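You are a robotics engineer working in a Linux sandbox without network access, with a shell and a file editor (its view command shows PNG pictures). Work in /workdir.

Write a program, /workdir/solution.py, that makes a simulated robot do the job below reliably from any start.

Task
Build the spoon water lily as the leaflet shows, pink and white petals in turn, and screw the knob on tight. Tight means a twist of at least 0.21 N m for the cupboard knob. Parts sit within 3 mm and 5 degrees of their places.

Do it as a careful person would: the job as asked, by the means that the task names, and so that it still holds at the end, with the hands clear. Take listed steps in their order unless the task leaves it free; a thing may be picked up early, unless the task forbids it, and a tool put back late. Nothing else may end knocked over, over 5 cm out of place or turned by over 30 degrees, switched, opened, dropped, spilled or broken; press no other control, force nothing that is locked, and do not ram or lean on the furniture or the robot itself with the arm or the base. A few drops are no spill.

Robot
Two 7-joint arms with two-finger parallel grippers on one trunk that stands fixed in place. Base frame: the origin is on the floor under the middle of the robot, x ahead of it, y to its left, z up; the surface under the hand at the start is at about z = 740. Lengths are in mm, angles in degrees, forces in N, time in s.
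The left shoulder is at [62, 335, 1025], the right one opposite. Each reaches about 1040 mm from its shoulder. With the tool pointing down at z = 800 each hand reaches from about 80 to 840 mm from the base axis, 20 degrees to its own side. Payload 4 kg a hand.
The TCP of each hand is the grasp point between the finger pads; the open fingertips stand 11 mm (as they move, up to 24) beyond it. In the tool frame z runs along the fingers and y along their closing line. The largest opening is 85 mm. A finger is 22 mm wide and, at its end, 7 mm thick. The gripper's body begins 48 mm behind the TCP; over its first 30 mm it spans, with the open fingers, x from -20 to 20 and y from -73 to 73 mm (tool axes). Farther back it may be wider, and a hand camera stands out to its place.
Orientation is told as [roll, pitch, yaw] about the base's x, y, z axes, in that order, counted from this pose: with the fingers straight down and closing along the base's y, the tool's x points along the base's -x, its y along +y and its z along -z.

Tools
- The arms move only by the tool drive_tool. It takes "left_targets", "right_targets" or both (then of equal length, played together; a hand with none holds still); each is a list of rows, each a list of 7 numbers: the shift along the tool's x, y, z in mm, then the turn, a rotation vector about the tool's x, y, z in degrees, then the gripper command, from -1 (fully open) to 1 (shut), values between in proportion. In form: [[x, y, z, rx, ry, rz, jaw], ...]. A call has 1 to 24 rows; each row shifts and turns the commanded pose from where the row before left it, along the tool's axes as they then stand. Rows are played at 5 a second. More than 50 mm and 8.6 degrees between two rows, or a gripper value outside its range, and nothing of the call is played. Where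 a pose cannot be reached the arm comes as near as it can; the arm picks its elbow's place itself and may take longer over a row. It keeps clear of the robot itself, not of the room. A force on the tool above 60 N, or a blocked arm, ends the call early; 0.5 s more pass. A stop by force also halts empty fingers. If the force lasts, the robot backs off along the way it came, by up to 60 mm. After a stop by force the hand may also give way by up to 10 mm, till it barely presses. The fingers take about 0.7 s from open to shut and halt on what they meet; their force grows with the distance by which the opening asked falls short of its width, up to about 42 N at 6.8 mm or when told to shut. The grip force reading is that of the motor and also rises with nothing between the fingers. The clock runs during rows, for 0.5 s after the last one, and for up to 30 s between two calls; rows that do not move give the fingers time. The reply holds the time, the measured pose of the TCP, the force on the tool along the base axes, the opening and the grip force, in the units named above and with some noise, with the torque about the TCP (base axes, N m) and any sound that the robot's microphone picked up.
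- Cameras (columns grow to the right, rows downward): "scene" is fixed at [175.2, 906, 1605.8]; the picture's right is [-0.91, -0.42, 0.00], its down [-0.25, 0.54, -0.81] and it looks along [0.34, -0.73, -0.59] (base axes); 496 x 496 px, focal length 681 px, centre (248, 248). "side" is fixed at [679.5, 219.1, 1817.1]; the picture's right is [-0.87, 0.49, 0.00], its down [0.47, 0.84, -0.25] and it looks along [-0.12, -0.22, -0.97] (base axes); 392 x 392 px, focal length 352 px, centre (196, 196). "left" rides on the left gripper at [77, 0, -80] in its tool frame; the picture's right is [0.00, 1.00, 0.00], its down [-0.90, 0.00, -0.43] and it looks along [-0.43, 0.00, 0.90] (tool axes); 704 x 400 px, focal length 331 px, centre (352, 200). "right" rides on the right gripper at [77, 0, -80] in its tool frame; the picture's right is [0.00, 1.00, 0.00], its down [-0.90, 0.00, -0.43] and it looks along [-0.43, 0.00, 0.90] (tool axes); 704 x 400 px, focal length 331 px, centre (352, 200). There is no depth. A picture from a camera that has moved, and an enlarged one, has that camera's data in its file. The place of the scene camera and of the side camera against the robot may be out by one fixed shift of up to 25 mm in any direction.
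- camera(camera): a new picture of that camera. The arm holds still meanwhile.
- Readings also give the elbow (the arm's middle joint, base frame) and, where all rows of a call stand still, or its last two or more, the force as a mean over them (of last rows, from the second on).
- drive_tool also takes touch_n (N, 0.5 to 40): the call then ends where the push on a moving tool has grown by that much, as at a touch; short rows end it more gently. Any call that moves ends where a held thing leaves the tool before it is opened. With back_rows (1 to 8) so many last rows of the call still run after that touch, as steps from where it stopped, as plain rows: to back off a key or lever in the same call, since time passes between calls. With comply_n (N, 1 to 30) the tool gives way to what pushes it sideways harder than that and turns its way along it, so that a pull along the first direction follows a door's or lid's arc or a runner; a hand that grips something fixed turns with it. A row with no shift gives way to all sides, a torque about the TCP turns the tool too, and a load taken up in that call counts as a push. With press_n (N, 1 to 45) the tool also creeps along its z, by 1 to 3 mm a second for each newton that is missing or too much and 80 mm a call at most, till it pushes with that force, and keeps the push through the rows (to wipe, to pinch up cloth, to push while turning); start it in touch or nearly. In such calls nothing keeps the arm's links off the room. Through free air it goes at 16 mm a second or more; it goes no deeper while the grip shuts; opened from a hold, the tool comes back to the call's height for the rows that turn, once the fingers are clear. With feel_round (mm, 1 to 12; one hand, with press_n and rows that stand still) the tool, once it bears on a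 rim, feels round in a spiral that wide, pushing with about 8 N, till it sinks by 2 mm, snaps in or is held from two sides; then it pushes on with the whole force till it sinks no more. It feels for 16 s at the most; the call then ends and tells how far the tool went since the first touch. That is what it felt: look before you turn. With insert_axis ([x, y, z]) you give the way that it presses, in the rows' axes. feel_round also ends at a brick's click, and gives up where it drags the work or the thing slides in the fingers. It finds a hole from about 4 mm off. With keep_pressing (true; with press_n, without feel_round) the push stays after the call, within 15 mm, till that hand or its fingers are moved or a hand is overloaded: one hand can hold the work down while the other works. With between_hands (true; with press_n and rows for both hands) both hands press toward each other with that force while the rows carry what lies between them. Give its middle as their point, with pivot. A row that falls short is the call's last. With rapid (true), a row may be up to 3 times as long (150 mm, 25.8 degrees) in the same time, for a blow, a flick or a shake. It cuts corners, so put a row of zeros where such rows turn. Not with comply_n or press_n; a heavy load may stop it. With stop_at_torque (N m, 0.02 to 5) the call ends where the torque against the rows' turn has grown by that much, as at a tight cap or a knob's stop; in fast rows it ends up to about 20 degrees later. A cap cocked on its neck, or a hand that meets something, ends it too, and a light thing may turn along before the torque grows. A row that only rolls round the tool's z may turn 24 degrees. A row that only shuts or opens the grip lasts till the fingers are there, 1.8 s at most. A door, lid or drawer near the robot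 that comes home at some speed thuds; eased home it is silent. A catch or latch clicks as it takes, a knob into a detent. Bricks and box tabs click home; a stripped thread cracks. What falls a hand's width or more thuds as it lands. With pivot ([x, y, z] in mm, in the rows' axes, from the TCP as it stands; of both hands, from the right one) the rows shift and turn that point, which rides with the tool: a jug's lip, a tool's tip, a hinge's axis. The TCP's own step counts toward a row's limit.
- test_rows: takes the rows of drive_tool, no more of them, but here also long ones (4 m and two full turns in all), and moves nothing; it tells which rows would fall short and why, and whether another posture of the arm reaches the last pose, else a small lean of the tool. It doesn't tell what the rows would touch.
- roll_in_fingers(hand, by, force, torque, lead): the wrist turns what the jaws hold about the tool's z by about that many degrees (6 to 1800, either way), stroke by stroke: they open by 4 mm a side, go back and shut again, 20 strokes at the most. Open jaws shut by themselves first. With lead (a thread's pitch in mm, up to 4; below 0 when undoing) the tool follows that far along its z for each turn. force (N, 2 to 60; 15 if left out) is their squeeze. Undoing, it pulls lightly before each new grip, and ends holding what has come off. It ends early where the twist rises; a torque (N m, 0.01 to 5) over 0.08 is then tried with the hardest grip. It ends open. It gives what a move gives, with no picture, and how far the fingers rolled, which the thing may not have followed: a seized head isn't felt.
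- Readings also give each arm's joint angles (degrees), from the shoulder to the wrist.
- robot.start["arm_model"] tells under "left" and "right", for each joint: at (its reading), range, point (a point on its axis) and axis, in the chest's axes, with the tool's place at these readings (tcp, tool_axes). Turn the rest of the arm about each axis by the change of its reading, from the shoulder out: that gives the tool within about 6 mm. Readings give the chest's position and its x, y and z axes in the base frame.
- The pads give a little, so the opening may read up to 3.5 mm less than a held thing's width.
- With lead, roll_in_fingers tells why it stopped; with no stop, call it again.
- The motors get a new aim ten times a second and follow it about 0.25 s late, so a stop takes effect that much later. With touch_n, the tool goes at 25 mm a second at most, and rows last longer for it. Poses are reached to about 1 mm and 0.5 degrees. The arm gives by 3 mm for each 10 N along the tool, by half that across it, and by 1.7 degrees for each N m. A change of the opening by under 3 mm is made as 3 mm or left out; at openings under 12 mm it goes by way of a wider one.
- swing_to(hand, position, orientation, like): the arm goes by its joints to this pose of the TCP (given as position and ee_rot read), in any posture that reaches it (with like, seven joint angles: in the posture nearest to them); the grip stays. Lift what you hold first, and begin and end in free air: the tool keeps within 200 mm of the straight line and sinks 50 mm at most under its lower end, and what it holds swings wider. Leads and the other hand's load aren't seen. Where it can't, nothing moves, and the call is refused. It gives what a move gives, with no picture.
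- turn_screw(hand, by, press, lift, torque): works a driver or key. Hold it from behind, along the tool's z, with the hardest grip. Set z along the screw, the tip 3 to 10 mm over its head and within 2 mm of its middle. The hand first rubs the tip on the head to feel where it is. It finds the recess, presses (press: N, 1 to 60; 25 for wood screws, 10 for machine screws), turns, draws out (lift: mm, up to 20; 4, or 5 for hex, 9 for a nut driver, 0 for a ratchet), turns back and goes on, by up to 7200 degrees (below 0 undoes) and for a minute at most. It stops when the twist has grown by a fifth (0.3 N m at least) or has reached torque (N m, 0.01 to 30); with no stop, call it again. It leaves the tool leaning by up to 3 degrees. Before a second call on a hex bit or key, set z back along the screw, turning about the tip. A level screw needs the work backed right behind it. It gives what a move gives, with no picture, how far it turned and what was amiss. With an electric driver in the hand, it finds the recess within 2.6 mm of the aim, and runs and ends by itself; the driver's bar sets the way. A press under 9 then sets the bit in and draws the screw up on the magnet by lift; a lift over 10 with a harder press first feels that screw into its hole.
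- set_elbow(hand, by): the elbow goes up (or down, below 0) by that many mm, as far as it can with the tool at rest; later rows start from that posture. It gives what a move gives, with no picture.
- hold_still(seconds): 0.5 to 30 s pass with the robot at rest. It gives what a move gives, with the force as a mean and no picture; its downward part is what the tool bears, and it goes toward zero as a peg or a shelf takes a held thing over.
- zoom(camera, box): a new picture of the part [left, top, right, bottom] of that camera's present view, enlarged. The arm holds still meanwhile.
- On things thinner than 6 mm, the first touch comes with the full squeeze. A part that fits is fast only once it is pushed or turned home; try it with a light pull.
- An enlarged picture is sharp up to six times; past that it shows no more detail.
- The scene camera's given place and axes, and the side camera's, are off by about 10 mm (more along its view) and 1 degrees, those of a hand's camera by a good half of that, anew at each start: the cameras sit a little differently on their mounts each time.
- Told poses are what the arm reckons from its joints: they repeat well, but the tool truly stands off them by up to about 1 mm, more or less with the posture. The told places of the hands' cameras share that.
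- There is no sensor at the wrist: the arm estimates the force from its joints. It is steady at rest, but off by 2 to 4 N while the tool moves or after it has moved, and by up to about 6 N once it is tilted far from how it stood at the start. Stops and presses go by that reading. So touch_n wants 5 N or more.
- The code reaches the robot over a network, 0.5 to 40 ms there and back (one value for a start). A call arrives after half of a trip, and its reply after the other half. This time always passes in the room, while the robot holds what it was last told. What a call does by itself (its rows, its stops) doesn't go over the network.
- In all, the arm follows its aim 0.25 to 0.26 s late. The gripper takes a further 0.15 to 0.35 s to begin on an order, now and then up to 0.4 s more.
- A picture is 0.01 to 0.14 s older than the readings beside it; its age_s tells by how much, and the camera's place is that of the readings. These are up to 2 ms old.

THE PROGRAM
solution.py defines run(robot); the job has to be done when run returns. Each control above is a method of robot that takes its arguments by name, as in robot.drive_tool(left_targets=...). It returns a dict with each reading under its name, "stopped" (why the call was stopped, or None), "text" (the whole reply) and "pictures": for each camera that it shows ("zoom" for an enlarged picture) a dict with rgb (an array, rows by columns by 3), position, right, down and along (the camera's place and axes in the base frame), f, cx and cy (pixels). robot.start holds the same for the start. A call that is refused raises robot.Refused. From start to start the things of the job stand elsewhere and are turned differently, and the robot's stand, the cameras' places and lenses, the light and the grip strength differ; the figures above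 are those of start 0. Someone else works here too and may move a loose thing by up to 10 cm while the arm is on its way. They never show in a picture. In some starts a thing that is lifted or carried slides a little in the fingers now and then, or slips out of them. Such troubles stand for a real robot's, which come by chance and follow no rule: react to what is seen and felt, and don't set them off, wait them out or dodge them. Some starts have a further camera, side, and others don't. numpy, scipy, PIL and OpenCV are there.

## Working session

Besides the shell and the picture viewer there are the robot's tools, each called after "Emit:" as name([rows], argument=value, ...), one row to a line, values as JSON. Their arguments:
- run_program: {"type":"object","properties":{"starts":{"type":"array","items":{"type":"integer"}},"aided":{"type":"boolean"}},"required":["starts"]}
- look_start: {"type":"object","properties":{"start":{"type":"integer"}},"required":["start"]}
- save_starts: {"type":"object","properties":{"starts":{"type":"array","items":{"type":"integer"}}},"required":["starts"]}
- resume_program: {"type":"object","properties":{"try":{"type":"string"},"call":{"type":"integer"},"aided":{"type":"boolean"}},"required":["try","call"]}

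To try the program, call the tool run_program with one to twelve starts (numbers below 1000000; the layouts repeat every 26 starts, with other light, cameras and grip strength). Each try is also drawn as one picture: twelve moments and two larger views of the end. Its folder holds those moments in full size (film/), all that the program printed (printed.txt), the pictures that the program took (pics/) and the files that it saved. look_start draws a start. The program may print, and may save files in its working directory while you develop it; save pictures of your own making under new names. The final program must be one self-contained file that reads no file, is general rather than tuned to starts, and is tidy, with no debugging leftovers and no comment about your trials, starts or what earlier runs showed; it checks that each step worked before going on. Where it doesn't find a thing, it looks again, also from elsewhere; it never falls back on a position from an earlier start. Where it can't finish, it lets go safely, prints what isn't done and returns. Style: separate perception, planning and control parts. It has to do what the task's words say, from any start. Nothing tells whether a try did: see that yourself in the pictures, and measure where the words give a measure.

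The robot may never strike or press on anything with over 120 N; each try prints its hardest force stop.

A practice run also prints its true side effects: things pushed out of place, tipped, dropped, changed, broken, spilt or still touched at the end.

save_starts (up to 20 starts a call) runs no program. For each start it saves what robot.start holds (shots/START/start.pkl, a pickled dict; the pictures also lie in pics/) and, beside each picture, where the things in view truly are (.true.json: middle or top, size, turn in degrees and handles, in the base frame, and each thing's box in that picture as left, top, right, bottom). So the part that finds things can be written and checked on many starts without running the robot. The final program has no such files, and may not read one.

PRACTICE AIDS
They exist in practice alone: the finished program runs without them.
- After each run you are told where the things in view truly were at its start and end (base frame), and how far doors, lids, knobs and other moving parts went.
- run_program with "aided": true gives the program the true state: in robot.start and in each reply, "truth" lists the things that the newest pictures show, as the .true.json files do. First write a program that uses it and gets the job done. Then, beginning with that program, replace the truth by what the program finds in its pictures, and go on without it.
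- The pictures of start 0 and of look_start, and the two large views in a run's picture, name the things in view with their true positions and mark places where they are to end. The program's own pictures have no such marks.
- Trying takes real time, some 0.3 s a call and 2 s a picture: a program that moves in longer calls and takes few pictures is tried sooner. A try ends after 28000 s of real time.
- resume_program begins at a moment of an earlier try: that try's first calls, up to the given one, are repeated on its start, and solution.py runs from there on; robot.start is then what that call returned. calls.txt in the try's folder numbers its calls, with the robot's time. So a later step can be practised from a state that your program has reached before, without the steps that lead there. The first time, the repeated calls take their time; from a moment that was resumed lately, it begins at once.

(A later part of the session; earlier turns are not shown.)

```bash
cd /workdir; cat src/h_skills.py
```

```text
# ======================================================================================
# Control: getting about and looking round
# ======================================================================================

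class Mover:
    """Moves one hand at a time over the table; the other one waits at its side."""

    # for each hand: y of the camera, and y of the middle of its picture
    STATIONS = {"right": ((-390, -465), (-220, -240), (-40, -40)), "left": ((470, 520), (280, 295), (100, 100))}
    # height, yaw, and the angles aside and up at which a thing shows
    ORBIT = ((245, 90, 0, 0), (245, 80, 28, 12), (420, 0, 0, 15), (245, 0, 28, 12), (245, 0, -28, 12),
             (245, -75, 0, 15))

    def __init__(self, robot):
        readings, self.world = dict(robot.start), World()
        self.hands = {name: Hand(robot, name, readings, self.world.ground) for name in PARKED}
        self.hand = self.hands["left"]
        self.world.ground.glance([hand.view_from(hand.lens) for hand in self.hands.values()])
        self.planner = Planner(self.world, {name: hand.arm for name, hand in self.hands.items()})

    def router(self):
        body = hand_points(round(self.hand.opening), True)
        if self.world.held:
            body = np.vstack([body, self.world.held.points])
        return Router(self.hand.arm, body, self.planner.heights())

    def rise(self):
        """Lifts the hand to cruising height."""
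        top = self.router().overhead([self.hand.pose])
        self.hand.move(top[0] if top else raised(self.hand.pose, 60))

    def travel(self, *path):
        """Brings the hand to cruising height over the beginning of a path."""
        self.rise()
        router = self.router()
        top = router.overhead(path)
        postures = top and router.swings(self.hand.posture, top[1])
        expect(postures, "the arm finds no way there", NoWay)
        for posture in postures[:-1]:
            self.hand.swing(posture)
        self.hand.swing(postures[-1], top[0])

    def lower(self, tool):
        self.hand.move(tool, pace=10, touch_n=14)

    def go_to_best(self, tools, costs=0.0):
        """Goes to the best of some poses in the free air; returns whether it reaches any."""
        for tool in itertools.islice(self.router().ranked(tools, self.hand.posture, costs), 4):
            with contextlib.suppress(NoWay):
                self.travel(tool)
                return True
        return False

    def park(self):
        side = PARKED[self.hand.name]
        if np.linalg.norm((side - self.hand.pose[:3, 3])[:2]) > 10 or self.hand.pose[2, 3] < side[2] - 10:
            options = list(itertools.product((0, 50, 100), (90 * self.hand.side, 180)))
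            tools = [shift(side + higher * Z) @ turn(Z, yaw) @ TOOL_DOWN for higher, yaw in options]
            expect(self.go_to_best(tools, np.array(options)[:, 0] / 100), "the hand can't be parked")

    def use(self, name):
        if name != self.hand.name:
            self.park()
            self.hand = self.hands[name]

    def station_view(self, y, middle):
        camera = camera_pose([520, y, TABLE + 410], [600, middle, TABLE], self.hand.side * Y)
        self.travel(camera @ inverse(CAMERA_MOUNT))
        return self.hand.look_sharply()

    def calibrate(self):
        """Measures where the camera sits on the hand, by looking at one thing with the wrist turned many ways."""
        def awkwardness(thing):
            return (np.linalg.norm(thing.centre[:2] - [540, 200 * self.hand.side]) / 800 - thing.score
                    + sum(same_place(thing, other) for other in tried) + (tilt_of(thing.pose) > 90))

        tried = []
        for station in self.STATIONS[self.hand.name][1:] * 2:
            view = self.station_view(*station)
            found = [thing for thing, _ in sightings(view, ["pink spoon", "teaspoon", "large hub", "small hub"], [])]
            if found:
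                tried.append(min(found, key=awkwardness))
                if self.calibrate_on(tried[-1]):
                    return
        raise Setback(f"the {self.hand.name} camera could not be calibrated")

    def calibrate_on(self, thing):
        hand, marks, miss = self.hand, [], np.inf
        for height, yaw, aside, up in self.ORBIT:
            if self.go_to_best([looking_down(thing.centre, height, hand.side * yaw - 90, hand.side * aside, up)]):
                view = hand.look(thing.points, 25)
                guesses = [shift(offset) @ thing.pose for offset in corners((-10, 0, 10), (-10, 0, 10), [0])]
                fit = best_fit(thing.solid, guesses, [view], [8, 8, 8, 2, 2, 4], (3, 1.5, 0.8, 0.4, 0.3))
                if fit.score > FOUND:
                    seen = inverse(view.camera) @ fit.pose
                    marks.append((view.tool, place(seen, centre_of(thing.kind))))
                    hand.mount, miss = fit_mount(marks)
                    thing.pose = view.tool @ hand.mount @ seen
        if len(marks) < len(self.ORBIT) - 1 or miss > 0.7:
            hand.mount = CAMERA_MOUNT
        return hand.mount is not CAMERA_MOUNT

    def survey(self):
        views = []
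        for name, stations in self.STATIONS.items():
            self.use(name)
            self.rise()
            self.hand.grip(WIDEST)
            if self.hand.mount is CAMERA_MOUNT:
                self.calibrate()
            views += [self.station_view(*station) for station in stations]
        self.world.survey(views)

    def view_over(self, point, height=290.0, side=None):
        """A sharp view of a point from about straight above, or from a side; None if there is none."""
        self.rise()
        if not self.world.held:
            self.hand.grip(WIDEST)
        inward = unit((self.hand.arm.shoulder - point) * [1, 1, 0])
        top = point + height * Z + (0 if side is None else place(turn(Z, side), 0.45 * height * X))
        options = list(itertools.product((0, 60, 120, 200), range(0, 360, 45)))
        tools = [camera_pose(top + back * inward, point, turn(Z, yaw)[:3, 0]) @ turn(X, -10) @ inverse(CAMERA_MOUNT)
                 for back, yaw in options]
        return self.hand.look_sharply() if self.go_to_best(tools, np.array(options)[:, 0] / 200) else None

    def look_over(self, point, height=290.0, sides=(90, -90)):
        """Brings what is known of a place up to date, with the hand on its side of the table."""
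        if not self.world.held and point[1] * self.hand.side < -150:
            self.use("left" if point[1] > 0 else "right")
        views = [self.view_over(point, height, side) for side in sides]
        if any(views):
            self.world.review([view for view in views if view])

    def load(self):
        """The held thing as something that may stand before the lens."""
        held = self.world.held
        return [(held.solid, self.hand.pose @ held.pose)] if held else []

    def find_lily(self):
        for side in (None, 180, 90, -90):
            view = self.view_over(self.world.crown.centre, 330, side)
            if view and self.world.follow_lily([view], self.load()):
                return
        raise Setback("the lily is nowhere to be seen")


# ======================================================================================
# Control: taking parts, building them in and putting them down
# ======================================================================================

class Handler(Mover):
    HOVER, NEAR = 35.0, 13.0
    TIGHT = 0.21                # N m

    def __init__(self, robot):
        super().__init__(robot)
        self.grasp = None
        self.firm = False       # whether the present hold is good for building the thing in
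        self.gripped = None     # how the held thing sat in the fingers when it last slid or was taken
        self.aim = None         # the tool's pose for the grasp or the seat at hand
        self.lost_at = None     # where a thing was last known to be
        self.twist = 0.0        # what the knob has been tightened with

    def obstacles(self, *without):
        """All that may hide something from the camera at present."""
        return as_obstacles(self.world.others(*without)) + ([] if self.world.held in without else self.load())

    def lose(self, thing, why):
        self.lost_at = thing.centre
        self.world.forget(thing)
        raise Setback(f"the {thing.kind} {why}")

    def reach_for(self, pick):
        """Brings the fingertips to just before a thing."""
        self.use(pick.hand)
        hand, world, thing, grasp = self.hand, self.world, pick.thing, pick.grasp
        planned, self.aim = self.planner.pick_cost(hand.name, thing, grasp), thing.pose @ grasp.tool
        self.rise()
        hand.grip(grasp.opening)
        self.travel(raised(thing.pose @ grasp.tool, self.HOVER), thing.pose @ grasp.tool)
        self.lost_at = thing.centre
        world.review([hand.look()])
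        expect(thing in world.things, f"the {thing.kind} is no longer where it was")
        if thing in world.lily:
            self.lower(raised(thing.pose @ grasp.tool, self.HOVER))
            self.measure_base(world.crown, [hand.look(world.crown.points, 10)], 3.0)
        else:
            self.close_in(thing, grasp)
        expect(self.planner.pick_cost(hand.name, thing, grasp) < max(planned + 1, Planner.DETOUR),
               f"there is less room round the {thing.kind} than it seemed")
        hand.settle(grasp.backed(thing.pose @ grasp.tool, 8), fingertip(grasp.width) * Z)

    def seize(self, pick):
        self.reach_for(pick)
        hand, thing, grasp = self.hand, pick.thing, pick.grasp
        hand.line(thing.pose @ grasp.tool, pace=2, still=1, touch_n=7)
        if np.linalg.norm((hand.pose - thing.pose @ grasp.tool)[:3, 3]) > 2.5:
            self.lose(thing, "can't be reached: the fingers met something")
        hand.grip(0)
        if not -6 < hand.opening - grasp.width < 2.5 or hand.opening < 1.5:
            hand.grip(grasp.opening)
            hand.move(grasp.backed(hand.pose, self.NEAR))
            self.lose(thing, "is not between the fingers as it should be")
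        self.world.forget(thing)

    def take(self, pick):
        self.seize(pick)
        self.grasp, self.firm, self.gripped = pick.grasp, pick.grasp.firm, inverse(self.hand.pose) @ pick.thing.pose
        self.world.held, self.lost_at = Thing(pick.thing.kind, self.gripped), None
        self.hand.move(raised(self.hand.pose, self.HOVER), pace=15)
        self.aim = None
        self.check_hold()

    def drag(self, pick):
        """Moves the lily or a rack just over the table."""
        self.seize(pick)
        hand, world, start = self.hand, self.world, self.hand.pose
        if not hand.line(raised(start, 4), pace=2):
            hand.line(shift(pick.pull) @ raised(start, 4), pace=3, still=1, touch_n=15)
        pull = (hand.pose - start)[:3, 3] * [1, 1, 0]
        hand.line(shift(pull) @ start, pace=2, still=2)
        hand.grip(pick.grasp.opening)
        world.moved[pick.thing.kind] += pull
        if pick.thing in world.lily:
            world.move_lily(pick.thing, shift(pull) @ pick.thing.pose)
        else:
            world.loose.append(Thing(pick.thing.kind, shift(pull) @ pick.thing.pose))
        hand.move(raised(hand.pose, 2 * self.HOVER), pace=10)
        self.aim = self.lost_at = None
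        if pick.thing in world.lily:
            self.find_lily()
        self.look_over(pick.thing.centre, 330.0)

    def line_up(self, pick):
        """Turns the small hub on the rod, so that its slots stand over the petals as the leaflet shows."""
        self.seize(pick)
        hand, hub = self.hand, pick.thing
        turned = hub.pose @ turn(Z, misalignment(self.world))
        hand.line(turned @ inverse(hub.pose) @ hand.pose, still=2)
        self.world.move_lily(hub, turned)
        hand.grip(pick.grasp.opening)
        hand.move(raised(hand.pose, self.HOVER), pace=10)
        self.aim = self.lost_at = None
        self.measure_base(hub, [hand.look(hub.points, 10)], 3.0)

    def push(self, pick):
        """Pushes a spoon over the table with the shut fingers."""
        self.reach_for(pick)
        hand, thing = self.hand, pick.thing
        hand.move(thing.pose @ pick.grasp.tool, pace=2, still=1, touch_n=7)
        self.world.forget(thing)
        hand.line(shift(pick.pull) @ thing.pose @ pick.grasp.tool, pace=4, touch_n=9)
        hand.line(shift(-5 * unit(pick.pull)) @ hand.pose, pace=5, touch_n=9)
        self.planner.failures[hand.name].append(self.aim)
        self.aim, self.lost_at = None, thing.centre + pick.pull
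        hand.move(raised(hand.pose, self.HOVER), pace=10)

    def close_in(self, thing, grasp):
        """Comes down to just before a thing, measuring it on the way."""
        self.lower(raised(grasp.backed(thing.pose @ grasp.tool, self.NEAR), self.HOVER - self.NEAR))
        views = [self.hand.look(thing.points, 10)]
        seen = refit_lying(thing, views[0], views, (2, 1, 0.5, 0.3), self.world.others(thing))
        if seen.score < FOUND:
            self.lose(thing, "is no longer where it was")
        if not grasp.width:
            otherwise = np.linalg.norm(seen.centre - thing.centre) > 6
            pose = shift((seen.centre - thing.centre) * [1, 1, 0]) @ thing.pose
        elif "spoon" in thing.kind:
            otherwise, pose = gap_between(thing, seen.pose) > 8, seen.pose
        else:
            otherwise = angle_between(seen.pose[:3, 2], thing.pose[:3, 2]) > 12
            pose = shift(seen.centre - thing.centre) @ thing.pose
        thing.pose = seen.pose if otherwise else pose
        expect(not otherwise, f"the {thing.kind} lies otherwise than it seemed")
        self.lower(grasp.backed(thing.pose @ grasp.tool, self.NEAR))
        if grasp.width:
            views, others = views + [self.hand.look(thing.points)], self.obstacles(thing)
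            if fit_solid(thing.solid, pose, views[1:], lying_slack(thing, 1), (1, 0.5), others).score < 0.35:
                self.lose(thing, "is no longer where it was")
            thing.pose = fit_solid(thing.solid, pose, views, lying_slack(thing, 1.5), (1.5, 0.7, 0.4, 0.3), others).pose
            thing.pose = grounded(thing, views[-1])

    def check_hold(self):
        """Measures how the held thing sits in the fingers. If it has slid and little of it shows,
        the hold is no longer trusted."""
        hand, held = self.hand, self.world.held
        views, others = [hand.look(place(hand.pose, held.points), 8)], self.obstacles(held)
        expect(self.is_holding(), f"the {held.kind} has slipped out")
        slack, blurs = [1, 1, 1, 3, 3, 3] if "spoon" in held.kind else [2, 2, 2, 3, 4, 3], (2, 1, 0.5, 0.3)
        fit = fit_solid(held.solid, hand.pose @ self.gripped, views, slack, blurs, others)
        if fit.score < 0.6:
            tips = shift(0, 0, fingertip(self.grasp.width) - 3)
            guesses = [hand.pose @ shift(x, 0, z) @ tips @ turn(Y, angle) @ inverse(tips) @ self.gripped
                       for x, z, angle in itertools.product((-5, 0, 5), (-5, 0, 5), range(-24, 25, 12))]
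            other = best_fit(held.solid, guesses, views, [2, 2, 2, 3, 4, 3], blurs, others)
            fit = other if other.score > fit.score + 0.15 and other.count > 0.75 * fit.count else fit
        held.pose = inverse(hand.pose) @ fit.pose
        slid = gap_between(held, self.gripped)
        if fit.score < 0.45 or (slid > 5 and fit.count < 60):
            self.firm = False
        elif slid > 2.5 and fit.count >= 60:
            self.gripped = held.pose

    def is_holding(self):
        return self.hand.opening > max(self.grasp.width - 7, 1.0)

    def tool_for(self, seat, height=0.0):
        return raised(seat.pose, height) @ inverse(self.world.held.pose)

    def height_over(self, seat):
        return (self.hand.pose @ self.world.held.pose - seat.pose)[2, 3]

    def choose_seat(self, seats):
        return self.planner.best_seat(self.hand.name, self.world.held, self.grasp.width, seats)

    def let_go(self, rise):
        """Opens the fingers and backs away; returns the thing at the place where it was left."""
        hand, thing = self.hand, Thing(self.world.held.kind, self.hand.pose @ self.world.held.pose)
        hand.grip(max(self.grasp.width + 6, 14))
        self.world.held, self.lost_at = None, thing.centre
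        hand.move(self.grasp.backed(hand.pose, self.NEAR), pace=5)
        hand.move(raised(hand.pose, rise - self.NEAR), pace=15)
        return thing

    def put_down(self, wanted):
        """Lays the held thing on a free spot, so that it can be taken anew for a wanted seat."""
        kind = self.world.held.kind
        choices = (seats + [Seat(raised(seat.pose, 7), seat.rise, cost=seat.cost + 4) for seat in seats]
                   for seats in self.planner.resting_seats(kind, wanted))
        seat = next(filter(None, map(self.choose_seat, choices)), None)
        expect(seat, f"there is no place to put the {kind} down")
        self.travel(self.tool_for(seat, seat.rise), self.tool_for(seat))
        self.lower(self.tool_for(seat, seat.rise))
        self.check_hold()
        if not self.hand.line(self.tool_for(seat, 10), pace=5, touch_n=10):
            self.hand.line(self.tool_for(seat, 0.3), pace=2, still=1, touch_n=6)
        self.let_go(self.HOVER)

    def peek(self, seat):
        """Looks past the held thing at the place where it is to go in."""
        hand, held, base = self.hand, self.world.held, seat.base
        top = self.router().overhead([self.tool_for(seat, seat.rise), self.tool_for(seat)])
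        expect(top, "the arm finds no way to the lily")
        mouth = place(seat.pose, ring(5, seat.entry, 8))
        body = place(base.pose, base.solid.pieces[0].points[::3]) + 3 * Z
        hubs = as_obstacles(self.world.built("large hub", "small hub"))
        offsets = np.vstack([np.zeros(3), *(ring(radius, 0, 8) for radius in (30, 55, 80))])
        tools, shown = [shift(offset) @ top[0] for offset in offsets], []
        for tool in tools:
            view, load = hand.view_from(hand.lens, tool), [(held.solid, tool @ held.pose)]
            shown.append(view.shows(body, load, 3).mean() + view.shows(mouth, load + hubs, -0.5).mean())
        costs = np.linalg.norm(offsets, axis=1) / 150 - 2 * np.array(shown)
        expect(self.go_to_best(tools, costs), "the arm finds no way to the lily")
        self.measure_base(base, [hand.look(base.points, 10)], 3.0)

    def measure_base(self, base, views, doubt):
        """Measures the lily by one of its parts, which may be off by some mm and, if a hub, turned."""
        slack = doubt * np.array([1, 1, 0.3, 0.05, 0.05, 1.5])
        turns = doubt * np.array([0, -3, 3, -6, 6] if "hub" in base.kind and doubt > 1 else [0])
        fit = best_fit(base.solid, [base.pose @ turn(Z, angle) for angle in turns], views, slack, (doubt, 1, 0.5, 0.3),
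                       self.obstacles(base), doubt=lambda pose: angle_between(pose[:3, 0], base.pose[:3, 0]) / 400)
        if fit.score < 0.45:
            self.find_lily()
            raise Setback(f"the {base.kind} is not where it was")
        self.world.move_lily(base, fit.pose)

    def seat_now(self, slots):
        """The best seat for the held part, rather in one of these slots."""
        seats = seats_for(self.world.held.kind, self.world)
        for seat in seats:
            seat.cost = 0.0 if seat.slot in slots else 3.0
        return self.choose_seat(seats)

    def build_in(self, wanted):
        """Puts the held part into the lily; returns whether it can be brought there as it is held."""
        slots = [seat.slot for seat in wanted]
        seat = self.seat_now(slots)
        if seat:
            self.peek(seat)
            self.check_hold()
            seat = self.seat_now([seat.slot])
        if not seat or not self.firm or (self.world.held.kind == "knob" and not self.holds_squarely()):
            return False
        self.aim = self.tool_for(seat)
        self.approach(seat)
        seat = self.insert(seat)
        if self.world.held.kind == "knob":
            self.screw_on()
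        else:
            thing = self.let_go(self.HOVER)
            expect(self.confirm(thing.kind, [seat], [self.hand.look(thing.points)]),
                   f"the {thing.kind} does not sit in its place")
        self.aim = self.lost_at = None
        return True

    def holds_squarely(self):
        """Whether the held part's axis is that of the tool."""
        pose = self.world.held.pose
        return abs(pose[0, 3]) < 1.5 and abs(pose[0, 2]) < np.sin(np.radians(4))

    def approach(self, seat):
        hover = self.tool_for(seat, seat.rise)
        top = self.router().overhead([hover, self.tool_for(seat)])
        expect(top, "the arm finds no way to the lily")
        if np.linalg.norm(rotation_vector(inverse(self.hand.pose) @ top[0])) < 15:
            self.hand.move(top[0], pace=20)
        else:
            self.travel(hover, self.tool_for(seat))
        self.lower(hover)

    def insert(self, seat):
        """Brings the held part down into its seat; returns that seat as last measured."""
        hand, held, base = self.hand, self.world.held, seat.base
        for attempt in range(3):
            self.check_hold()
            expect(self.firm, f"the {held.kind} has slid in the fingers")
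            if seat.slot is not None:
                self.measure_base(base, [hand.look(base.points)], 1.0)
                seat = slot_seat(base, seat.slot)
            hand.move(self.tool_for(seat, seat.entry + 3), pace=10, touch_n=10)
            hand.settle(self.tool_for(seat, seat.entry + 3), held.pose[:3, 3])
            hand.line(self.tool_for(seat, -4), pace=3, touch_n=7)
            expect(self.is_holding(), f"the {held.kind} has slipped out")
            if attempt and self.height_over(seat) > 1.5:
                hand.play([[0] * 6] * 5, press_n=8, feel_round=3, insert_axis=hand.downward)
            if self.height_over(seat) < 1.5:
                return seat
            hand.move(raised(hand.pose, seat.rise - self.height_over(seat)), pace=8)
        self.firm = False
        raise Setback(f"the {held.kind} does not go in")

    def confirm(self, kind, seats, views):
        """Checks that a part sits in one of these seats, if need be from other sides as well."""
        enough = 0.68 if "spoon" in kind else FOUND
        for side in (None, 90, -90, 180):
            if views:
                fits = [fit_solid(SHAPES[kind], seat.pose, views[-2:], [1.5, 1.5, 1.5, 2, 3, 3], (2, 1, 0.5, 0.3),
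                                  self.obstacles()) for seat in seats]
                fit, seat = max(zip(fits, seats), key=lambda pair: pair[0].score)
                off = inverse(seat.pose) @ fit.pose
                level = tilt_of(off) < (6 if "spoon" in kind else 12)
                if fit.score > enough and np.linalg.norm(off[:3, 3]) < 3 and level and kind != "knob":
                    pose = fit.pose if "spoon" in kind else seat.pose @ turn(Z, heading(off[:, 0]))
                    self.world.lily.append(Thing(kind, pose))
                    return True
            if side != 180:
                views = views + list(filter(None, [self.view_over(Thing(kind, seats[0].pose).centre, 220, side)]))
        if views and fit.score > enough:
            self.world.loose.append(Thing(kind, fit.pose))
        return False

    def screw_on(self):
        """Turns the knob down its thread and tightens it. The hand is set square anew after every two turns."""
        hand, square, turns, twists = self.hand, self.hand.pose, 0.0, [0.0]
        while max(twists) < self.TIGHT + 0.03 and len(twists) < 5 and turns < 24:
            angle, stopped = hand.roll(by=720, force=15, torque=0.3, lead=KNOB_LEAD)
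            turns += angle / 360
            self.square_up(raised(square, -min(turns * KNOB_LEAD, KNOB_TRAVEL)))
            if stopped or turns * KNOB_LEAD > KNOB_TRAVEL + 3:
                twists.append(self.tighten())
        self.twist = max(twists)
        self.world.lily.append(self.let_go(self.HOVER))

    def square_up(self, square):
        """Brings the open hand back onto the axis of a pose, with room for the wrist to turn on."""
        self.hand.grip(self.grasp.opening)
        for share in (0.0, 0.5, 1.0):
            turned = self.hand.pose @ turn(Z, share * (-35 - self.hand.wrist_roll))
            self.hand.move(square @ turn(Z, heading((inverse(square) @ turned)[:, 0])), touch_n=12)

    def tighten(self):
        """Turns the knob on with the hardest grip, by one of its lobes at the most; returns the greatest twist,
        taken as a mean over some steps and set against that of the same steps in the free air."""
        twists, means = self.hand.twists(2.0), []
        free = np.mean(list(itertools.islice(twists, 10)))
        self.hand.grip(0)
        expect(self.is_holding(), "the knob has come off")
        borne = list(itertools.islice(twists, 7))
        while len(borne) < 24 and max(means, default=0) < self.TIGHT + 0.07:
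            borne.append(next(twists))
            means.append(np.mean(borne[-8:]) - free)
        self.hand.grip(self.grasp.opening)
        return max(means)
```

```bash
cd /workdir; cat src/i_job.py src/g_hand.py hooks.py build.py
```

```text
# ======================================================================================
# The job
# ======================================================================================

class GiveUp(Exception):
    """The job can't be finished."""


class Job(Handler):
    """The leaflet's steps in their order."""

    PATIENCE = 14               # moves and tries for one part
    VANTAGES = [np.array([x, y, TABLE]) for y in (-450, -150, 150, 450) for x in (400, 720)]

    def __init__(self, robot):
        super().__init__(robot)
        self.linings_left = 3

    def lacking(self, kinds):
        return [kind for kind in kinds if len(self.world.built(kind)) < LOOKS[kind].count]

    def next_kinds(self):
        return next(filter(None, map(self.lacking, STEPS)), [])

    def do(self):
        while self.next_kinds():
            self.persist(self.advance)
        if self.twist < self.TIGHT:
            raise GiveUp("the knob does not get tight")

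    def persist(self, step):
        """Repeats a step till it tells that it has worked."""
        for _ in range(self.PATIENCE):
            try:
                if step():
                    return
            except (Setback, ValueError, cv2.error) as setback:     # the last two: a picture that is of no use
                print(f"Trying again: {setback}.")
                self.recover()
        raise GiveUp("a step keeps failing")

    def recover(self):
        self.hand.rest(1.0)
        if self.aim is not None:
            self.planner.failures[self.hand.name].append(self.aim)
            self.aim = None
        if self.world.held and not self.is_holding():
            self.lost_at = place(self.hand.pose, self.world.held.centre) * [1, 1, 0] + (TABLE + 10) * Z
            self.world.held = None

    def advance(self):
        """One move toward the next part's being built in; returns whether it is."""
        world, kinds, built = self.world, self.next_kinds(), len(self.world.lily)
        if world.held:
            return self.deliver(seats_for(world.held.kind, world) if world.held.kind in kinds else [])
        self.find(kinds)
        if kinds == ["stand"]:
            world.lily = world.lying("stand")
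            world.forget(world.crown)
        if len(world.lily) > built:
            return True
        pick = self.choose_pick(kinds)
        if pick.pull is not None:
            (self.drag if pick.grasp.width else self.push)(pick)
        elif pick.thing in world.lily:
            self.linings_left -= 1
            self.line_up(pick)
        else:
            self.take(pick)
            self.firm &= pick.direct
            return self.deliver(pick.seats)
        return False

    def deliver(self, wanted):
        """Builds the held part in, or else puts it down at a better place."""
        if wanted and self.firm and self.build_in(wanted):
            return True
        self.put_down(wanted)
        return False

    def choose_pick(self, kinds):
        pick = (self.planner.stand_pick()
                or (self.linings_left and self.planner.lining_pick())
                or (self.world.built("large hub") and self.planner.clearing_pick())
                or self.planner.next_pick(kinds, self.hand.name))
        if not pick:
            self.lose(self.world.lying(*kinds)[0], "can't be taken as it seems to lie")
        return pick

    def find(self, kinds):
        """Looks for what has been lost, and makes sure that all parts of these kinds are known."""
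        def lacks(some):
            return sorted(set(some) & set(self.world.missing()))

        if self.world.ground.edges is None:
            self.survey()
        if self.lost_at is not None:
            if self.world.lily and np.linalg.norm((self.lost_at - self.world.crown.centre)[:2]) < 100:
                for kind in lacks(kinds):
                    self.confirm(kind, seats_for(kind, self.world), [])
            for point in [self.lost_at, *(self.lost_at + ring(130, 0, 4))]:
                if lacks(PARTS):
                    self.look_over(point)
            self.lost_at = None
        for point in self.world.ground.unknown_places()[:4] + self.VANTAGES:
            if lacks(kinds):
                self.look_over(point, 340.0)
        if lacks(kinds):
            self.world.vanished.clear()
            self.survey()
        if lacks(kinds):
            raise GiveUp(f"a {lacks(kinds)[0]} is nowhere to be seen")

    def withdraw(self):
        """Puts down what the hand holds, and clears the table; returns whether that is done."""
        if self.world.held:
            self.put_down([])
        self.park()
        return True


def run(robot):
    job = Job(robot)
    try:
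        job.do()
        print(f"The lily is built, and its knob is tightened with about {job.twist:.2f} N m.")
    except GiveUp as reason:
        print(f"Stopped: {reason}. Not built in: {', '.join(job.lacking(PARTS)) or 'nothing'}.")
    try:
        job.persist(job.withdraw)
    except GiveUp:
        print("The hand could not be brought to its side.")


# ======================================================================================
# Control: one hand's moves, grip and camera
# ======================================================================================

class Setback(Exception):
    """A step has not worked; the job may go on after a new look."""


class NoWay(Setback):
    """The arm can't get to where it is wanted."""


def expect(condition, otherwise, setback=Setback):
    if not condition:
        raise setback(otherwise)


class Hand:
    """One arm of the robot, as it last reported itself."""

    GIVE = 1.7                  # degrees for each N m

    def __init__(self, robot, name, readings, ground):
        self.robot, self.name, self.readings = robot, name, readings
        self.arm = Arm(robot.start, name, ground)
        self.mount, self.side = CAMERA_MOUNT, np.sign(PARKED[name][1])
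        self.jaw = 1 - 2 * min(self.opening / WIDEST, 1)
        self.lens = robot.start["pictures"][name]

    def reading(self, what):
        return self.readings[f"{self.name}_{what}"]

    @property
    def pose(self):
        return pose_from_reading(self.reading("position"), self.reading("ee_rot"))

    @property
    def posture(self):
        return np.array(self.reading("joint angles"))

    @property
    def wrist_roll(self):
        """How far the last joint stands from its middle, counted about the tool's z."""
        return self.posture[6] * np.sign(self.arm.axes[6] @ self.arm.tool[:3, 2])

    @property
    def opening(self):
        return float(self.reading("width"))

    @property
    def downward(self):
        """Straight down, in the tool's axes."""
        return (-self.pose[2, :3]).tolist()

    def call(self, control, **arguments):
        try:
            reply = getattr(self.robot, control)(**arguments)
        except self.robot.Refused as refusal:
            raise NoWay(f"{control} was refused: {refusal}") from refusal
        self.readings.update(reply)
        return reply

    def play(self, rows, **options):
        """Plays rows of six numbers with the present grip; returns why they were stopped, if so."""
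        rows = [[*map(float, row), self.jaw] for row in rows]
        for first in range(0, len(rows), 24):
            reply = self.call("drive_tool", **{f"{self.name}_targets": rows[first:first + 24]}, **options)
            if reply["stopped"]:
                return reply["stopped"]
        return None

    def line(self, target, pace=30.0, still=0, **options):
        """Moves the tool straight to a pose, by at most pace mm a row, then rests some rows."""
        way = inverse(self.pose) @ target
        count = int(max(np.linalg.norm(way[:3, 3]) / pace, np.linalg.norm(rotation_vector(way)) / 7)) + 1
        stations = [blend(np.eye(4), way, k / count) for k in range(count + 1)]
        steps = [inverse(a) @ b for a, b in zip(stations, stations[1:])]
        return self.play([[*step[:3, 3], *rotation_vector(step)] for step in steps] + [[0] * 6] * still, **options)

    def settle(self, target, point=(0, 0, 0), tolerance=0.4):
        """Corrects the tool's pose till a point that rides on it is where the target puts it."""
        for _ in range(5):
            miss = np.linalg.norm(place(self.pose, point) - place(target, point))
            if miss < tolerance and np.linalg.norm(rotation_vector(inverse(self.pose) @ target)) < 0.6:
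                break
            self.line(blend(self.pose, target, 1.0 if miss > 2 else 0.75), pace=10, still=2)

    def move(self, target, **options):
        """A straight move that should meet nothing."""
        if np.linalg.norm(target - self.pose) > 0.05:
            stopped = self.line(target, **options)
            expect(not stopped, f"a move was stopped: {stopped}")

    def swing(self, posture, target=None, halvings=3):
        """Goes by the joints to a posture, in shorter swings if need be."""
        target = self.arm.forward(posture[None])[0][0] if target is None else target
        position, orientation = reading_from_pose(target)
        try:
            stopped = self.call("swing_to", hand=self.name, position=position, orientation=orientation,
                                like=posture.tolist())["stopped"]
            expect(not stopped, f"a swing was stopped: {stopped}")
        except NoWay:
            if not halvings:
                raise
            self.swing((self.posture + posture) / 2, None, halvings - 1)
            self.swing(posture, target, halvings - 1)

    def rest(self, seconds=0.5):
        self.call("hold_still", seconds=seconds)

    def grip(self, opening):
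        jaw = float(np.clip(1 - 2 * opening / WIDEST, -1, 1))
        if jaw != self.jaw:
            self.jaw = jaw
            self.play([[0] * 6])

    def roll(self, **arguments):
        """Turns what is between the fingers stroke by stroke; returns how far, and why that stopped, if so."""
        reply = self.call("roll_in_fingers", hand=self.name, **arguments)
        self.jaw = 1 - 2 * self.opening / WIDEST
        return abs(reply["fingers rolled"]), reply["stopped"]

    def twists(self, step):
        """Rolls the wrist on by steps; after each, yields the torque against it. That is the mean of two rough
        measures, the arm's own estimate and how far it gives, and has an offset."""
        aim = self.pose
        while True:
            self.play([[0, 0, 0, 0, 0, step]] + [[0] * 6] * 2)
            aim = aim @ turn(Z, step)
            behind = rotation_vector(inverse(self.pose) @ aim)[2]
            yield (behind / self.GIVE - self.pose[:3, 2] @ self.reading("ft_torque")) / 2

    def view_from(self, picture, tool=None):
        return View(picture, self.pose if tool is None else tool, self.mount, fingers_solid(round(self.opening)))

    def look(self, points=None, margin=6.0):
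        """A picture of the hand's camera, enlarged on the given points with a margin in mm."""
        self.rest()
        whole = self.view_from(self.lens)
        if points is not None:
            pixels = np.clip(whole.project(points), 0, whole.size)
            span = np.ptp(pixels, axis=0) + 2 * margin * whole.scale_at(np.mean(points, axis=0))
            size = whole.size * max((span / whole.size).max(), 1 / 6)
            if size[0] < 0.9 * whole.size[0]:
                first = np.clip((pixels.min(0) + pixels.max(0) - size) / 2, 0, whole.size - size)
                box = [*first.tolist(), *(first + size).tolist()]
                return self.view_from(self.robot.zoom(camera=self.name, box=box)["pictures"]["zoom"])
        return self.view_from(self.robot.camera(camera=self.name)["pictures"][self.name])

    def look_sharply(self):
        """The whole picture of the hand's camera, put together from enlarged quarters."""
        self.rest()
        picture = self.robot.camera(camera=self.name)["pictures"][self.name]
        height, width = (side // 2 for side in picture["rgb"].shape[:2])
        boxes = [[left, top, left + width, top + height] for top in (0, height) for left in (0, width)]
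        tiles = [self.robot.zoom(camera=self.name, box=box)["pictures"]["zoom"] for box in boxes]
        return self.view_from(sharpened(picture, tiles))
import pickle,time,os,traceback,builtins,zlib,base64
_S=pickle.loads(zlib.decompress(base64.b64decode(_RESUME))) if _RESUME else None
np.set_printoptions(precision=2,suppress=True,linewidth=200)
_STOP=10**9
_LOG=open('log.txt','w'); _T={'calls':_S['calls'] if _S else 0,'job':None,'n':0,'fit':None}
def _log(*a):
    j=_T['job']; builtins.print(f"[{_T['calls']} {j.hand.readings['time_s'] if j else 0:.0f}s]",*a,file=_LOG,flush=True)
def print(*a): _log('PRINT',*a); builtins.print(f"[{_T['calls']}]",*[str(x)[:110] for x in a])
def _pd(p): return f"{p[:3,3].round(1)} yaw{heading(p[:,0]):.1f} tilt{tilt_of(p):.1f}"
class _Robot:
    def __init__(s,r):
        s._r=r; s.start=dict(r.start); s.Refused=r.Refused
        if _S: s.start.update(arm_model=_S['start']['arm_model'],pictures={n:{**p,'rgb':np.zeros((400,704,3),np.uint8)} for n,p in _S['start']['pictures'].items()}); s.start={**_S['start'],**s.start}; s.start.update(r.hold_still(seconds=0.5) if 'left_position' not in r.start else {}) 
        _T['start']={**{k:v for k,v in s.start.items() if k not in('pictures','truth')},'pictures':{n:{a:b for a,b in p.items() if a!='rgb'} for n,p in s.start['pictures'].items() if n in('left','right')}}
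    def __getattr__(s,n):
        def f(**k):
            try: r=getattr(s._r,n)(**k)
            except s.Refused as e:
                h=_T['job'].hand; _log('   REFUSED',n,e,'from',h.posture,h.pose[:3,3],{a:np.array(b) for a,b in k.items() if a in('like','position','orientation')},'other',[(o.posture,o.pose[:3,3]) for o in _T['job'].hands.values() if o is not h]); raise
            _T['calls']+=1
            hp=r.get('hardest press of base, trunk or arm so far',_T.get('hp'))
            if hp!=_T.get('hp'):
                _T['hp']=hp; print('PRESS',hp,n); _log('   PRESS',hp,n,{a:np.array(b) for a,b in k.items() if a in('like','position','orientation')},'before',_T.get('last'),'now',[(r.get(h+'_joint angles'),r.get(h+'_position'),r.get(h+'_elbow')) for h in('left','right')])
            _T['last']=[(r.get(h+'_joint angles'),r.get(h+'_position')) for h in('left','right')]
            if _T['calls']>_STOP: raise SystemExit
            if r.get('stopped') or 'sound' in str(list(r)) or n=='roll_in_fingers' or 'feel_round' in k:
                h=_T['job'].hand.name; _log('   call',n,{a:b for a,b in k.items() if a in('touch_n','press_n','feel_round','stop_at_torque')},'stopped:',str(r.get('stopped')).replace('the force on the tool changed by as much as was asked','touch').split('; the commanded')[0],{a:b for a,b in r.items() if not a.startswith(('left','right','chest')) and not a.startswith(('stopped','hardest')) and a not in('text','pictures','time_s','truth')},r.get(h+'_position'),r.get(h+'_force'),r.get(h+'_width'),r.get(h+'_ft_torque'))
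            return r
        return f
def _draw(view,solid,pose,tag):
    img=view.rgb[:,:,::-1].copy(); l,d,o,t=solid.visible_edges(place(inverse(pose),view.eye),1.5); P=place(pose,l)
    for u in view.project(P[view.shows(P)]): cv2.circle(img,(int(u[0]*16),int(u[1]*16)),10,(0,255,0),-1,cv2.LINE_AA,4)
    os.makedirs('fit',exist_ok=True); cv2.imwrite(f"fit_{_T['calls']:04d}_{tag}.jpg",img,[1,80])
_fs,_bf=fit_solid,best_fit
def fit_solid(solid,pose,views,*a,**k):
    f=_fs(solid,pose,views,*a,**k); _T['fit']=(solid,views[-1],f); return f
def best_fit(solid,poses,views,*a,**k):
    f=_bf(solid,poses,views,*a,**k); _T['fit']=(solid,views[-1],f); return f
def _wrap(cls,name,before=None,after=None,pic=False):
    old=getattr(cls,name)
    def f(s,*a,**k):
        b=before(s,*a,**k) if before else None; t=time.process_time()
        try: r=old(s,*a,**k)
        except Setback:
            if pic and _T['fit']: so,v,ft=_T['fit']; _draw(v,so,ft.pose,name+'_FAIL'); _log('  ',name,'FAIL score %.2f n%d'%(ft.score,ft.count),_pd(ft.pose))
            raise
        sc=''
        if pic: so,v,ft=_T['fit']; sc='score %.2f n%d'%(ft.score,ft.count); _draw(v,so,ft.pose,name)
        if after: _log('  ',name,after(s,b,r,*a,**k),sc,'cpu%.0f'%(time.process_time()-t) if time.process_time()-t>3 else '')
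        return r
    setattr(cls,name,f)
def _dd(a,b): d=inverse(a)@b; return f"d={d[:3,3]} r={rotation_vector(d).round(1)}"
def _gd(g,T): u=-g.tool[:3,2]; return 'pitch%.0f roll%.0f w%.0f lean%.0f'%(np.degrees(np.arctan2(u[0],u[2])),np.degrees(np.arcsin(u[1])),g.width,angle_between(T[:3,2],-Z))
def _state(j):
    w=j.world; pickle.dump({'fixed':[(t.kind,t.pose,t.score) for t in w.fixed],'loose':[(t.kind,t.pose,t.score) for t in w.loose],'lily':[(t.kind,t.pose,t.score) for t in w.lily],'H':w.ground.heights.astype(np.int16),'E':w.ground.edges,'mounts':{n:h.mount for n,h in j.hands.items()},'hand':j.hand.name,'start':_T['start']},open(f"state_{_T['calls']:04d}.pkl",'wb'))
_wrap(Job,'reach_for',lambda s,p:(_log('TAKE',p.hand,p.thing.kind,_pd(p.thing.pose),_gd(p.grasp,p.thing.pose@p.grasp.tool),'direct' if p.direct else 'DRAG' if p.pull is not None else 'RELAY' if p.seats else 'CLEAR','slot',p.seats[0].slot if p.seats else None,'cost %.1f'%p.cost),_state(s)))
_wrap(Job,'take',None,lambda s,b,r,p:f'width {s.hand.opening}')
_wrap(Job,'drag',None,lambda s,b,r,p:f'pull {p.pull} moved {dict(s.world.moved)}')
_wrap(Job,'lose',lambda s,t,why:_log('   LOSE',t.kind,_pd(t.pose),'opening',s.hand.opening))
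_wrap(Job,'let_go',lambda s,r:s.hand.pose@s.world.held.pose,lambda s,b,r,*a:_pd(b))
_wrap(Job,'recover',lambda s:(_state(s),_log('   at',s.hand.name,s.hand.posture.round(),s.hand.pose[:3,3].round(),'open',s.hand.opening)))
_rv=World.review
def _review(w,views):
    old=list(w.loose); P={t:t.pose for t in old}; _rv(w,views)
    ch=[f'-{t.kind} {_pd(t.pose)}' for t in old if t not in w.loose]+[f'+{t.kind} {_pd(t.pose)} s{t.score:.2f}' for t in w.loose if t not in old]+[f'~{t.kind} {_dd(P[t],t.pose)}' for t in w.loose if t in old and t.pose is not P[t]]
    if ch and len(views)<6: _log('   review','; '.join(ch))
World.review=_review
_wrap(Job,'close_in',lambda s,t,g:t.pose,lambda s,b,r,t,g:_dd(b,t.pose),True)
_wrap(Job,'check_hold',lambda s:(s.world.held.pose,s.firm),lambda s,b,r:_dd(b[0],s.world.held.pose)+(' UNFIRM' if b[1] and not s.firm else ''),True)
_wrap(Job,'measure_base',lambda s,t,*a:t.pose,lambda s,b,r,t,*a:_dd(b,t.pose),True)
_wrap(Job,'insert',None,lambda s,b,r,seat:'slot %s lean %.0f '%(r.slot,angle_between(s.hand.pose[:3,2],-Z))+_dd(r.pose,s.hand.pose@s.world.held.pose)+f' F={s.hand.reading("force")}')
def _cf(s,b,r,kind,seats,views):
    if r: t=s.world.lily[-1]; return _dd(min(seats,key=lambda q:np.linalg.norm(q.pose-t.pose)).pose,_T['fit'][2].pose if len(seats)==1 else t.pose)
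    return 'FAIL '+kind+' '+_pd(_T['fit'][2].pose)
_wrap(Job,'confirm',None,_cf,True)
_wrap(Job,'push',None,lambda s,b,r,p:f'pull {p.pull}')
_wrap(Job,'calibrate_on',None,lambda s,b,r,t:f'{t.kind} {_pd(t.pose)} {r} {_dd(CAMERA_MOUNT,s.hand.mount)} miss {_T.get("miss")}')
_fm=fit_mount
def fit_mount(m): r=_fm(m); _T['miss']=(len(m),round(r[1],2)); return r
_wrap(Job,'survey',None,lambda s,b,r:f'missing {s.world.missing()}')
_wrap(Job,'look_over',None,lambda s,b,r,p,*a:f'{p.round()} {s.world.missing()}')
_wrap(Job,'tighten',lambda s:s.hand.pose,lambda s,b,r:f'{r:.3f} {_dd(b,s.hand.pose)}')
_wrap(Job,'find_lily',lambda s:s.world.crown.pose,lambda s,b,r:_dd(b,s.world.crown.pose),True)
_init=Job.__init__
def _i(s,r):
    _init(s,r); _T['job']=s
    if _S:
        w=s.world; w.fixed,w.loose,w.lily=([Thing(*t) for t in _S[k]] for k in('fixed','loose','lily')); w.ground.heights=_S['H'].astype(np.float32); w.ground.edges=_S['E']; w.ground.walls=_S['E'][_S['E'][:,2]<-450]
        for n,h in s.hands.items(): h.mount=_S['mounts'][n]
        s.hand=s.hands[_S['hand']]
Job.__init__=_i
_run=run
def run(robot):
    try: _run(_Robot(robot))
    except Exception: _log(traceback.format_exc()); raise
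    finally: _state(_T['job']); _log('END cpu %.0f'%time.process_time())
import sys,glob,pickle,base64,zlib,re
src=''.join(open(f).read() for f in sorted(glob.glob('/workdir/src/*.py')))
extra=''
st=[a for a in sys.argv[1:] if a.endswith('.pkl')]
if len(sys.argv)>1:
    blob=None
    if st:
        S=pickle.load(open(st[0],'rb')); S['calls']=int(re.findall(r'state_(\d+)',st[0])[0])
        blob=base64.b64encode(zlib.compress(pickle.dumps(S))).decode()
    extra=f'\n\n_RESUME={blob!r}\n'
open('/workdir/solution.py','w').write(src+extra+''.join('\n\n'+open(f).read() for f in sys.argv[1:] if f.endswith('.py')))
compile(open('/workdir/solution.py').read(),'s','exec')
```

```bash
cd /workdir; sed -n 313,380p src/f_plan.py; cat p1.py st.py z7.py
```

```text
        finished = [Thing("finished lily", thing.pose) for thing in self.world.things if thing.kind == "stand"]
        return Heights(self.world.ground, self.world.others(*without) + finished)

    def lasting_heights(self):
        """The same, without the lily and its parts."""
        return self.heights(*self.world.lily, *self.world.lying(*PARTS))

    def reach(self, hand, paths, heights):
        """Postures along short paths of the tool, and their strain."""
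        arm = self.arms[hand]
        postures, strain = arm.postures_along(paths)
        joints = arm.forward(np.nan_to_num(postures[:, -1]))[1]
        ends = np.stack([joints[:, 5], np.asarray(paths)[:, -1, :3, 3]], 1)
        other = PARKED["left" if hand == "right" else "right"]
        free = (heights.clears(forearm_points(joints), Heights.WIDE)
                & (np.linalg.norm((ends - other)[..., :2], axis=2) > 230).all(1))
        return postures, np.where(free, strain, np.inf)

    def descents(self, tools, openings, rise, heights, hands=None):
        """The cost, for each hand and tool pose, of coming straight down to it."""
        tools, openings = np.asarray(tools), np.broadcast_to(openings, len(tools))
        costs = np.full((len(self.arms), len(tools)), np.inf)
        upright = np.flatnonzero(-tools[:, 2, 2] > np.cos(np.radians(self.STEEPEST)))
        paths = np.stack([shift(0, 0, rise) @ tools, tools], 1)
        for row, hand in enumerate(self.arms):
            if len(upright) and hand in (hands or self.arms):
                costs[row, upright] = self.reach(hand, paths[upright], heights)[1]
            for failure in self.failures[hand]:
                gaps = (tools - failure) / [1, 1, 1, 40]
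                costs[row] += (np.linalg.norm(gaps, axis=(1, 2)) < 0.4) + (np.linalg.norm(gaps[..., 3], axis=1) < 0.6)
        for k in np.flatnonzero(np.isfinite(costs).any(0)):
            lean = angle_between(tools[k, :3, 2], -Z)
            costs[:, k] += heights.crowding([tools[k]], hand_points(round(openings[k])))[0] + (lean / 70) ** 4
        return costs

    def pick_costs(self, thing, grasps, heights):
        """By hand and grasp."""
        pose = settled(thing.kind, thing.pose)
        tools, openings = [pose @ grasp.tool for grasp in grasps], [grasp.opening for grasp in grasps]
        return self.descents(tools, openings, 35.0, heights) + [grasp.cost for grasp in grasps]

    def seat_costs(self, grasps, seats, heights, hands=None):
        """By hand, grasp and seat."""
        tools = [seat.pose @ grasp.tool for grasp in grasps for seat in seats]
        openings = np.repeat([grasp.width for grasp in grasps], len(seats))
        costs = self.descents(tools, openings, seats[0].rise, heights, hands)
        return costs.reshape(len(self.arms), len(grasps), len(seats)) + [seat.cost for seat in seats]

    def best_seat(self, hand, load, width, seats):
        """The easiest of these seats for a thing as it is held, if it can be brought to any."""
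        costs = self.seat_costs([Grasp(inverse(load.pose), width, width, 0.0)], seats, self.heights(), [hand])
        return seats[costs.min(0).argmin()] if np.isfinite(costs.min()) else None

    def pick_cost(self, hand, thing, grasp):
        return self.pick_costs(thing, [grasp], self.heights(thing))[list(self.arms).index(hand), 0]

    def lily_cost(self, pull=np.zeros(3)):
        """The cost of the hardest seat that is still to be filled, if the lily were moved by so much."""
        stand, petals_lack = shift(pull) @ self.world.lily[0].pose, len(self.world.built("teaspoon")) < 6
        case = (*(stand[:2, 3] / 6).round(), petals_lack)
        if case not in self.lily_costs:
            heights = self.lasting_heights()
            costs = [0.0 if heights.clears(place(stand, ring(112, 55)), Heights.FAIR) else np.inf]
            tops = [Seat(raised(stand, STACK["knob"]) @ turn(Z, angle), 35.0) for angle in (0, 20)]
            costs.append(self.seat_costs(firm_grasps("knob"), tops, heights).min())
            if petals_lack and np.isfinite(costs).all():
                hubs = [raised(stand, STACK["small hub"]) @ turn(Z, angle) for angle in range(0, 360, 15)]
                grasps, slots = firm_grasps("teaspoon"), [slot_seat(Thing("small hub", hub), 0) for hub in hubs]
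from dev import *
import sys,time
def load(s):
    F,Lo,H,E=pickle.load(open(f'v/w{s}.pkl','rb')); w=World(); w.fixed=[Thing(*t) for t in F]; w.loose=[Thing(*t) for t in Lo]; w.lily=[]; w.held=None; w.vanished=[]
    w.ground=Ground.__new__(Ground); w.ground.heights=H; w.ground.edges=E; w.ground.walls=E[E[:,2]<-450]; w.ground.grid=Grid(*ROOM,5.0); return w
def gdesc(p):
    T=p.thing.pose@p.grasp.tool; u=-p.grasp.tool[:3,2]
    return 'pitch %4.0f roll %3.0f w%2.0f lean %2.0f'%(np.degrees(np.arctan2(u[0],u[2])),np.degrees(np.arcsin(u[1])),p.grasp.width,angle_between(T[:3,2],-Z))
def sim(s,verbose=True):
    w=load(s); st=start(s); P=Planner(w,{h:Arm(st,h,w.ground) for h in('left','right')}); busy='left'
    stand,=w.lying('stand'); out=[]; t0=time.time(); w.loose.remove(stand); w.lily.append(stand)
    for kinds in(['tin'],['large hub'],['pink spoon','white spoon'],['small hub'],['teaspoon'],['disc'],['knob']):
        for n in range(24):
            if not w.lying(*kinds): break
            t=time.time(); p=P.stand_pick() or (w.built('large hub') and P.clearing_pick()) or P.next_pick(kinds,busy)
            if p is None: out.append(f'STUCK {kinds} {[t.middle.round() for t in w.lying(*kinds)]}'); print(s,' '.join(out)); pickle.dump(([(t.kind,t.pose) for t in w.loose],[(t.kind,t.pose) for t in w.lily],kinds),open(f'v/stuck{s}.pkl','wb')); return
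            if verbose: print(s,p.hand[0],p.thing.kind,p.thing.middle.round(),gdesc(p),'direct' if p.direct else 'RELAY','slot',p.seats and p.seats[0].slot,'cost %.1f %.1fs'%(p.cost,time.time()-t),flush=True)
            out.append(f"{p.hand[0] if p.direct else p.hand[0].upper()+('*' if p.seats else '+'+p.thing.kind[0])+('b' if p.grasp.width>20 and 'spoon' in p.thing.kind else '')}{p.cost:.1f}")
            busy=p.hand
            if p.pull is not None: 
                out[-1]+=f'DRAG:{p.thing.kind}{p.pull[:2].round()}'; w.moved[p.thing.kind]+=p.pull
                if p.thing in w.lily: w.move_lily(p.thing,shift(p.pull)@p.thing.pose)
                else: p.thing.pose=shift(p.pull)@p.thing.pose
                continue
            w.loose.remove(p.thing)
            if p.direct: w.lily.append(Thing(p.thing.kind,p.seats[0].pose))
            else:
                for n,R in enumerate(P.resting_seats(p.thing.kind,p.seats)):
                    c=P.seat_costs([p.grasp],R,P.heights())[list(P.arms).index(p.hand),0]; k=c.argmin()
                    if np.isfinite(c.min()): break
                w.loose.append(Thing(p.thing.kind,R[k-k%(3 if n else 5) if 'spoon' in p.thing.kind else k].pose)); out[-1]+='@%.0f'%tilt_of(R[k].pose)
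                if verbose: print('     to',R[k].pose[:3,3],'tilt %.0f'%tilt_of(R[k].pose))
        else: out.append('LOOP'); break
        out.append('|')
    print(s,' '.join(out),'%.0fs'%(time.time()-t0),flush=True)
if __name__=='__main__':
    if sys.argv[1]=='v': print(len(hand_points(20)),len(hand_points(20,True)),{k:(len(grasps_of(k)),sum(g.firm for g in grasps_of(k))) for k in('pink spoon','teaspoon','tin','disc')})
    for s in sys.argv[2:]: sim(int(s),sys.argv[1]=='v')
from dev import *
def state(f):
    S=pickle.load(open(f,'rb')); w=World(); w.fixed,w.loose,w.lily=([Thing(*t) for t in S[k]] for k in('fixed','loose','lily')); w.ground.heights=S['H'].astype(np.float32); w.ground.edges=S['E']
    if S['E'] is not None: w.ground.walls=S['E'][S['E'][:,2]<-450]
    return w,Planner(w,{h:Arm(S['start'],h,w.ground) for h in('left','right')}),S
def pd(p): return f"{p[:3,3].round(1)} yaw{heading(p[:,0]):.1f} tilt{tilt_of(p):.1f}"
from st import *
import os,sys
T={140:(74,-14),141:(-27,155),142:(-9,72),143:(-94,-5),144:(151,61),145:(159,62),146:(-89,105),147:(-167,57),148:(-51,144),149:(166,15),150:(-24,94),151:(43,126)}
for s,(tl,ts) in T.items():
    d=f'runs/051_start{s}'; out=[]
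    for f in sorted(glob.glob(d+'/state_*.pkl')):
        S=pickle.load(open(f,'rb')); L={k:p for k,p,_ in S['lily']}
        if 'small hub' in L:
            a,b=heading(L['large hub'][:,0]),heading(L['small hub'][:,0]); n=len(S['lily'])
            o=(n,round(wrap(b-a,15),1))
            if not out or out[-1][0]!=n: out.append(o)
    print(s,[o[1] for o in out],'| truth-belief large %.1f small %.1f'%(wrap(tl-a,45),wrap(ts-b,60)),'true mis %.0f'%wrap(ts-tl,15))
```

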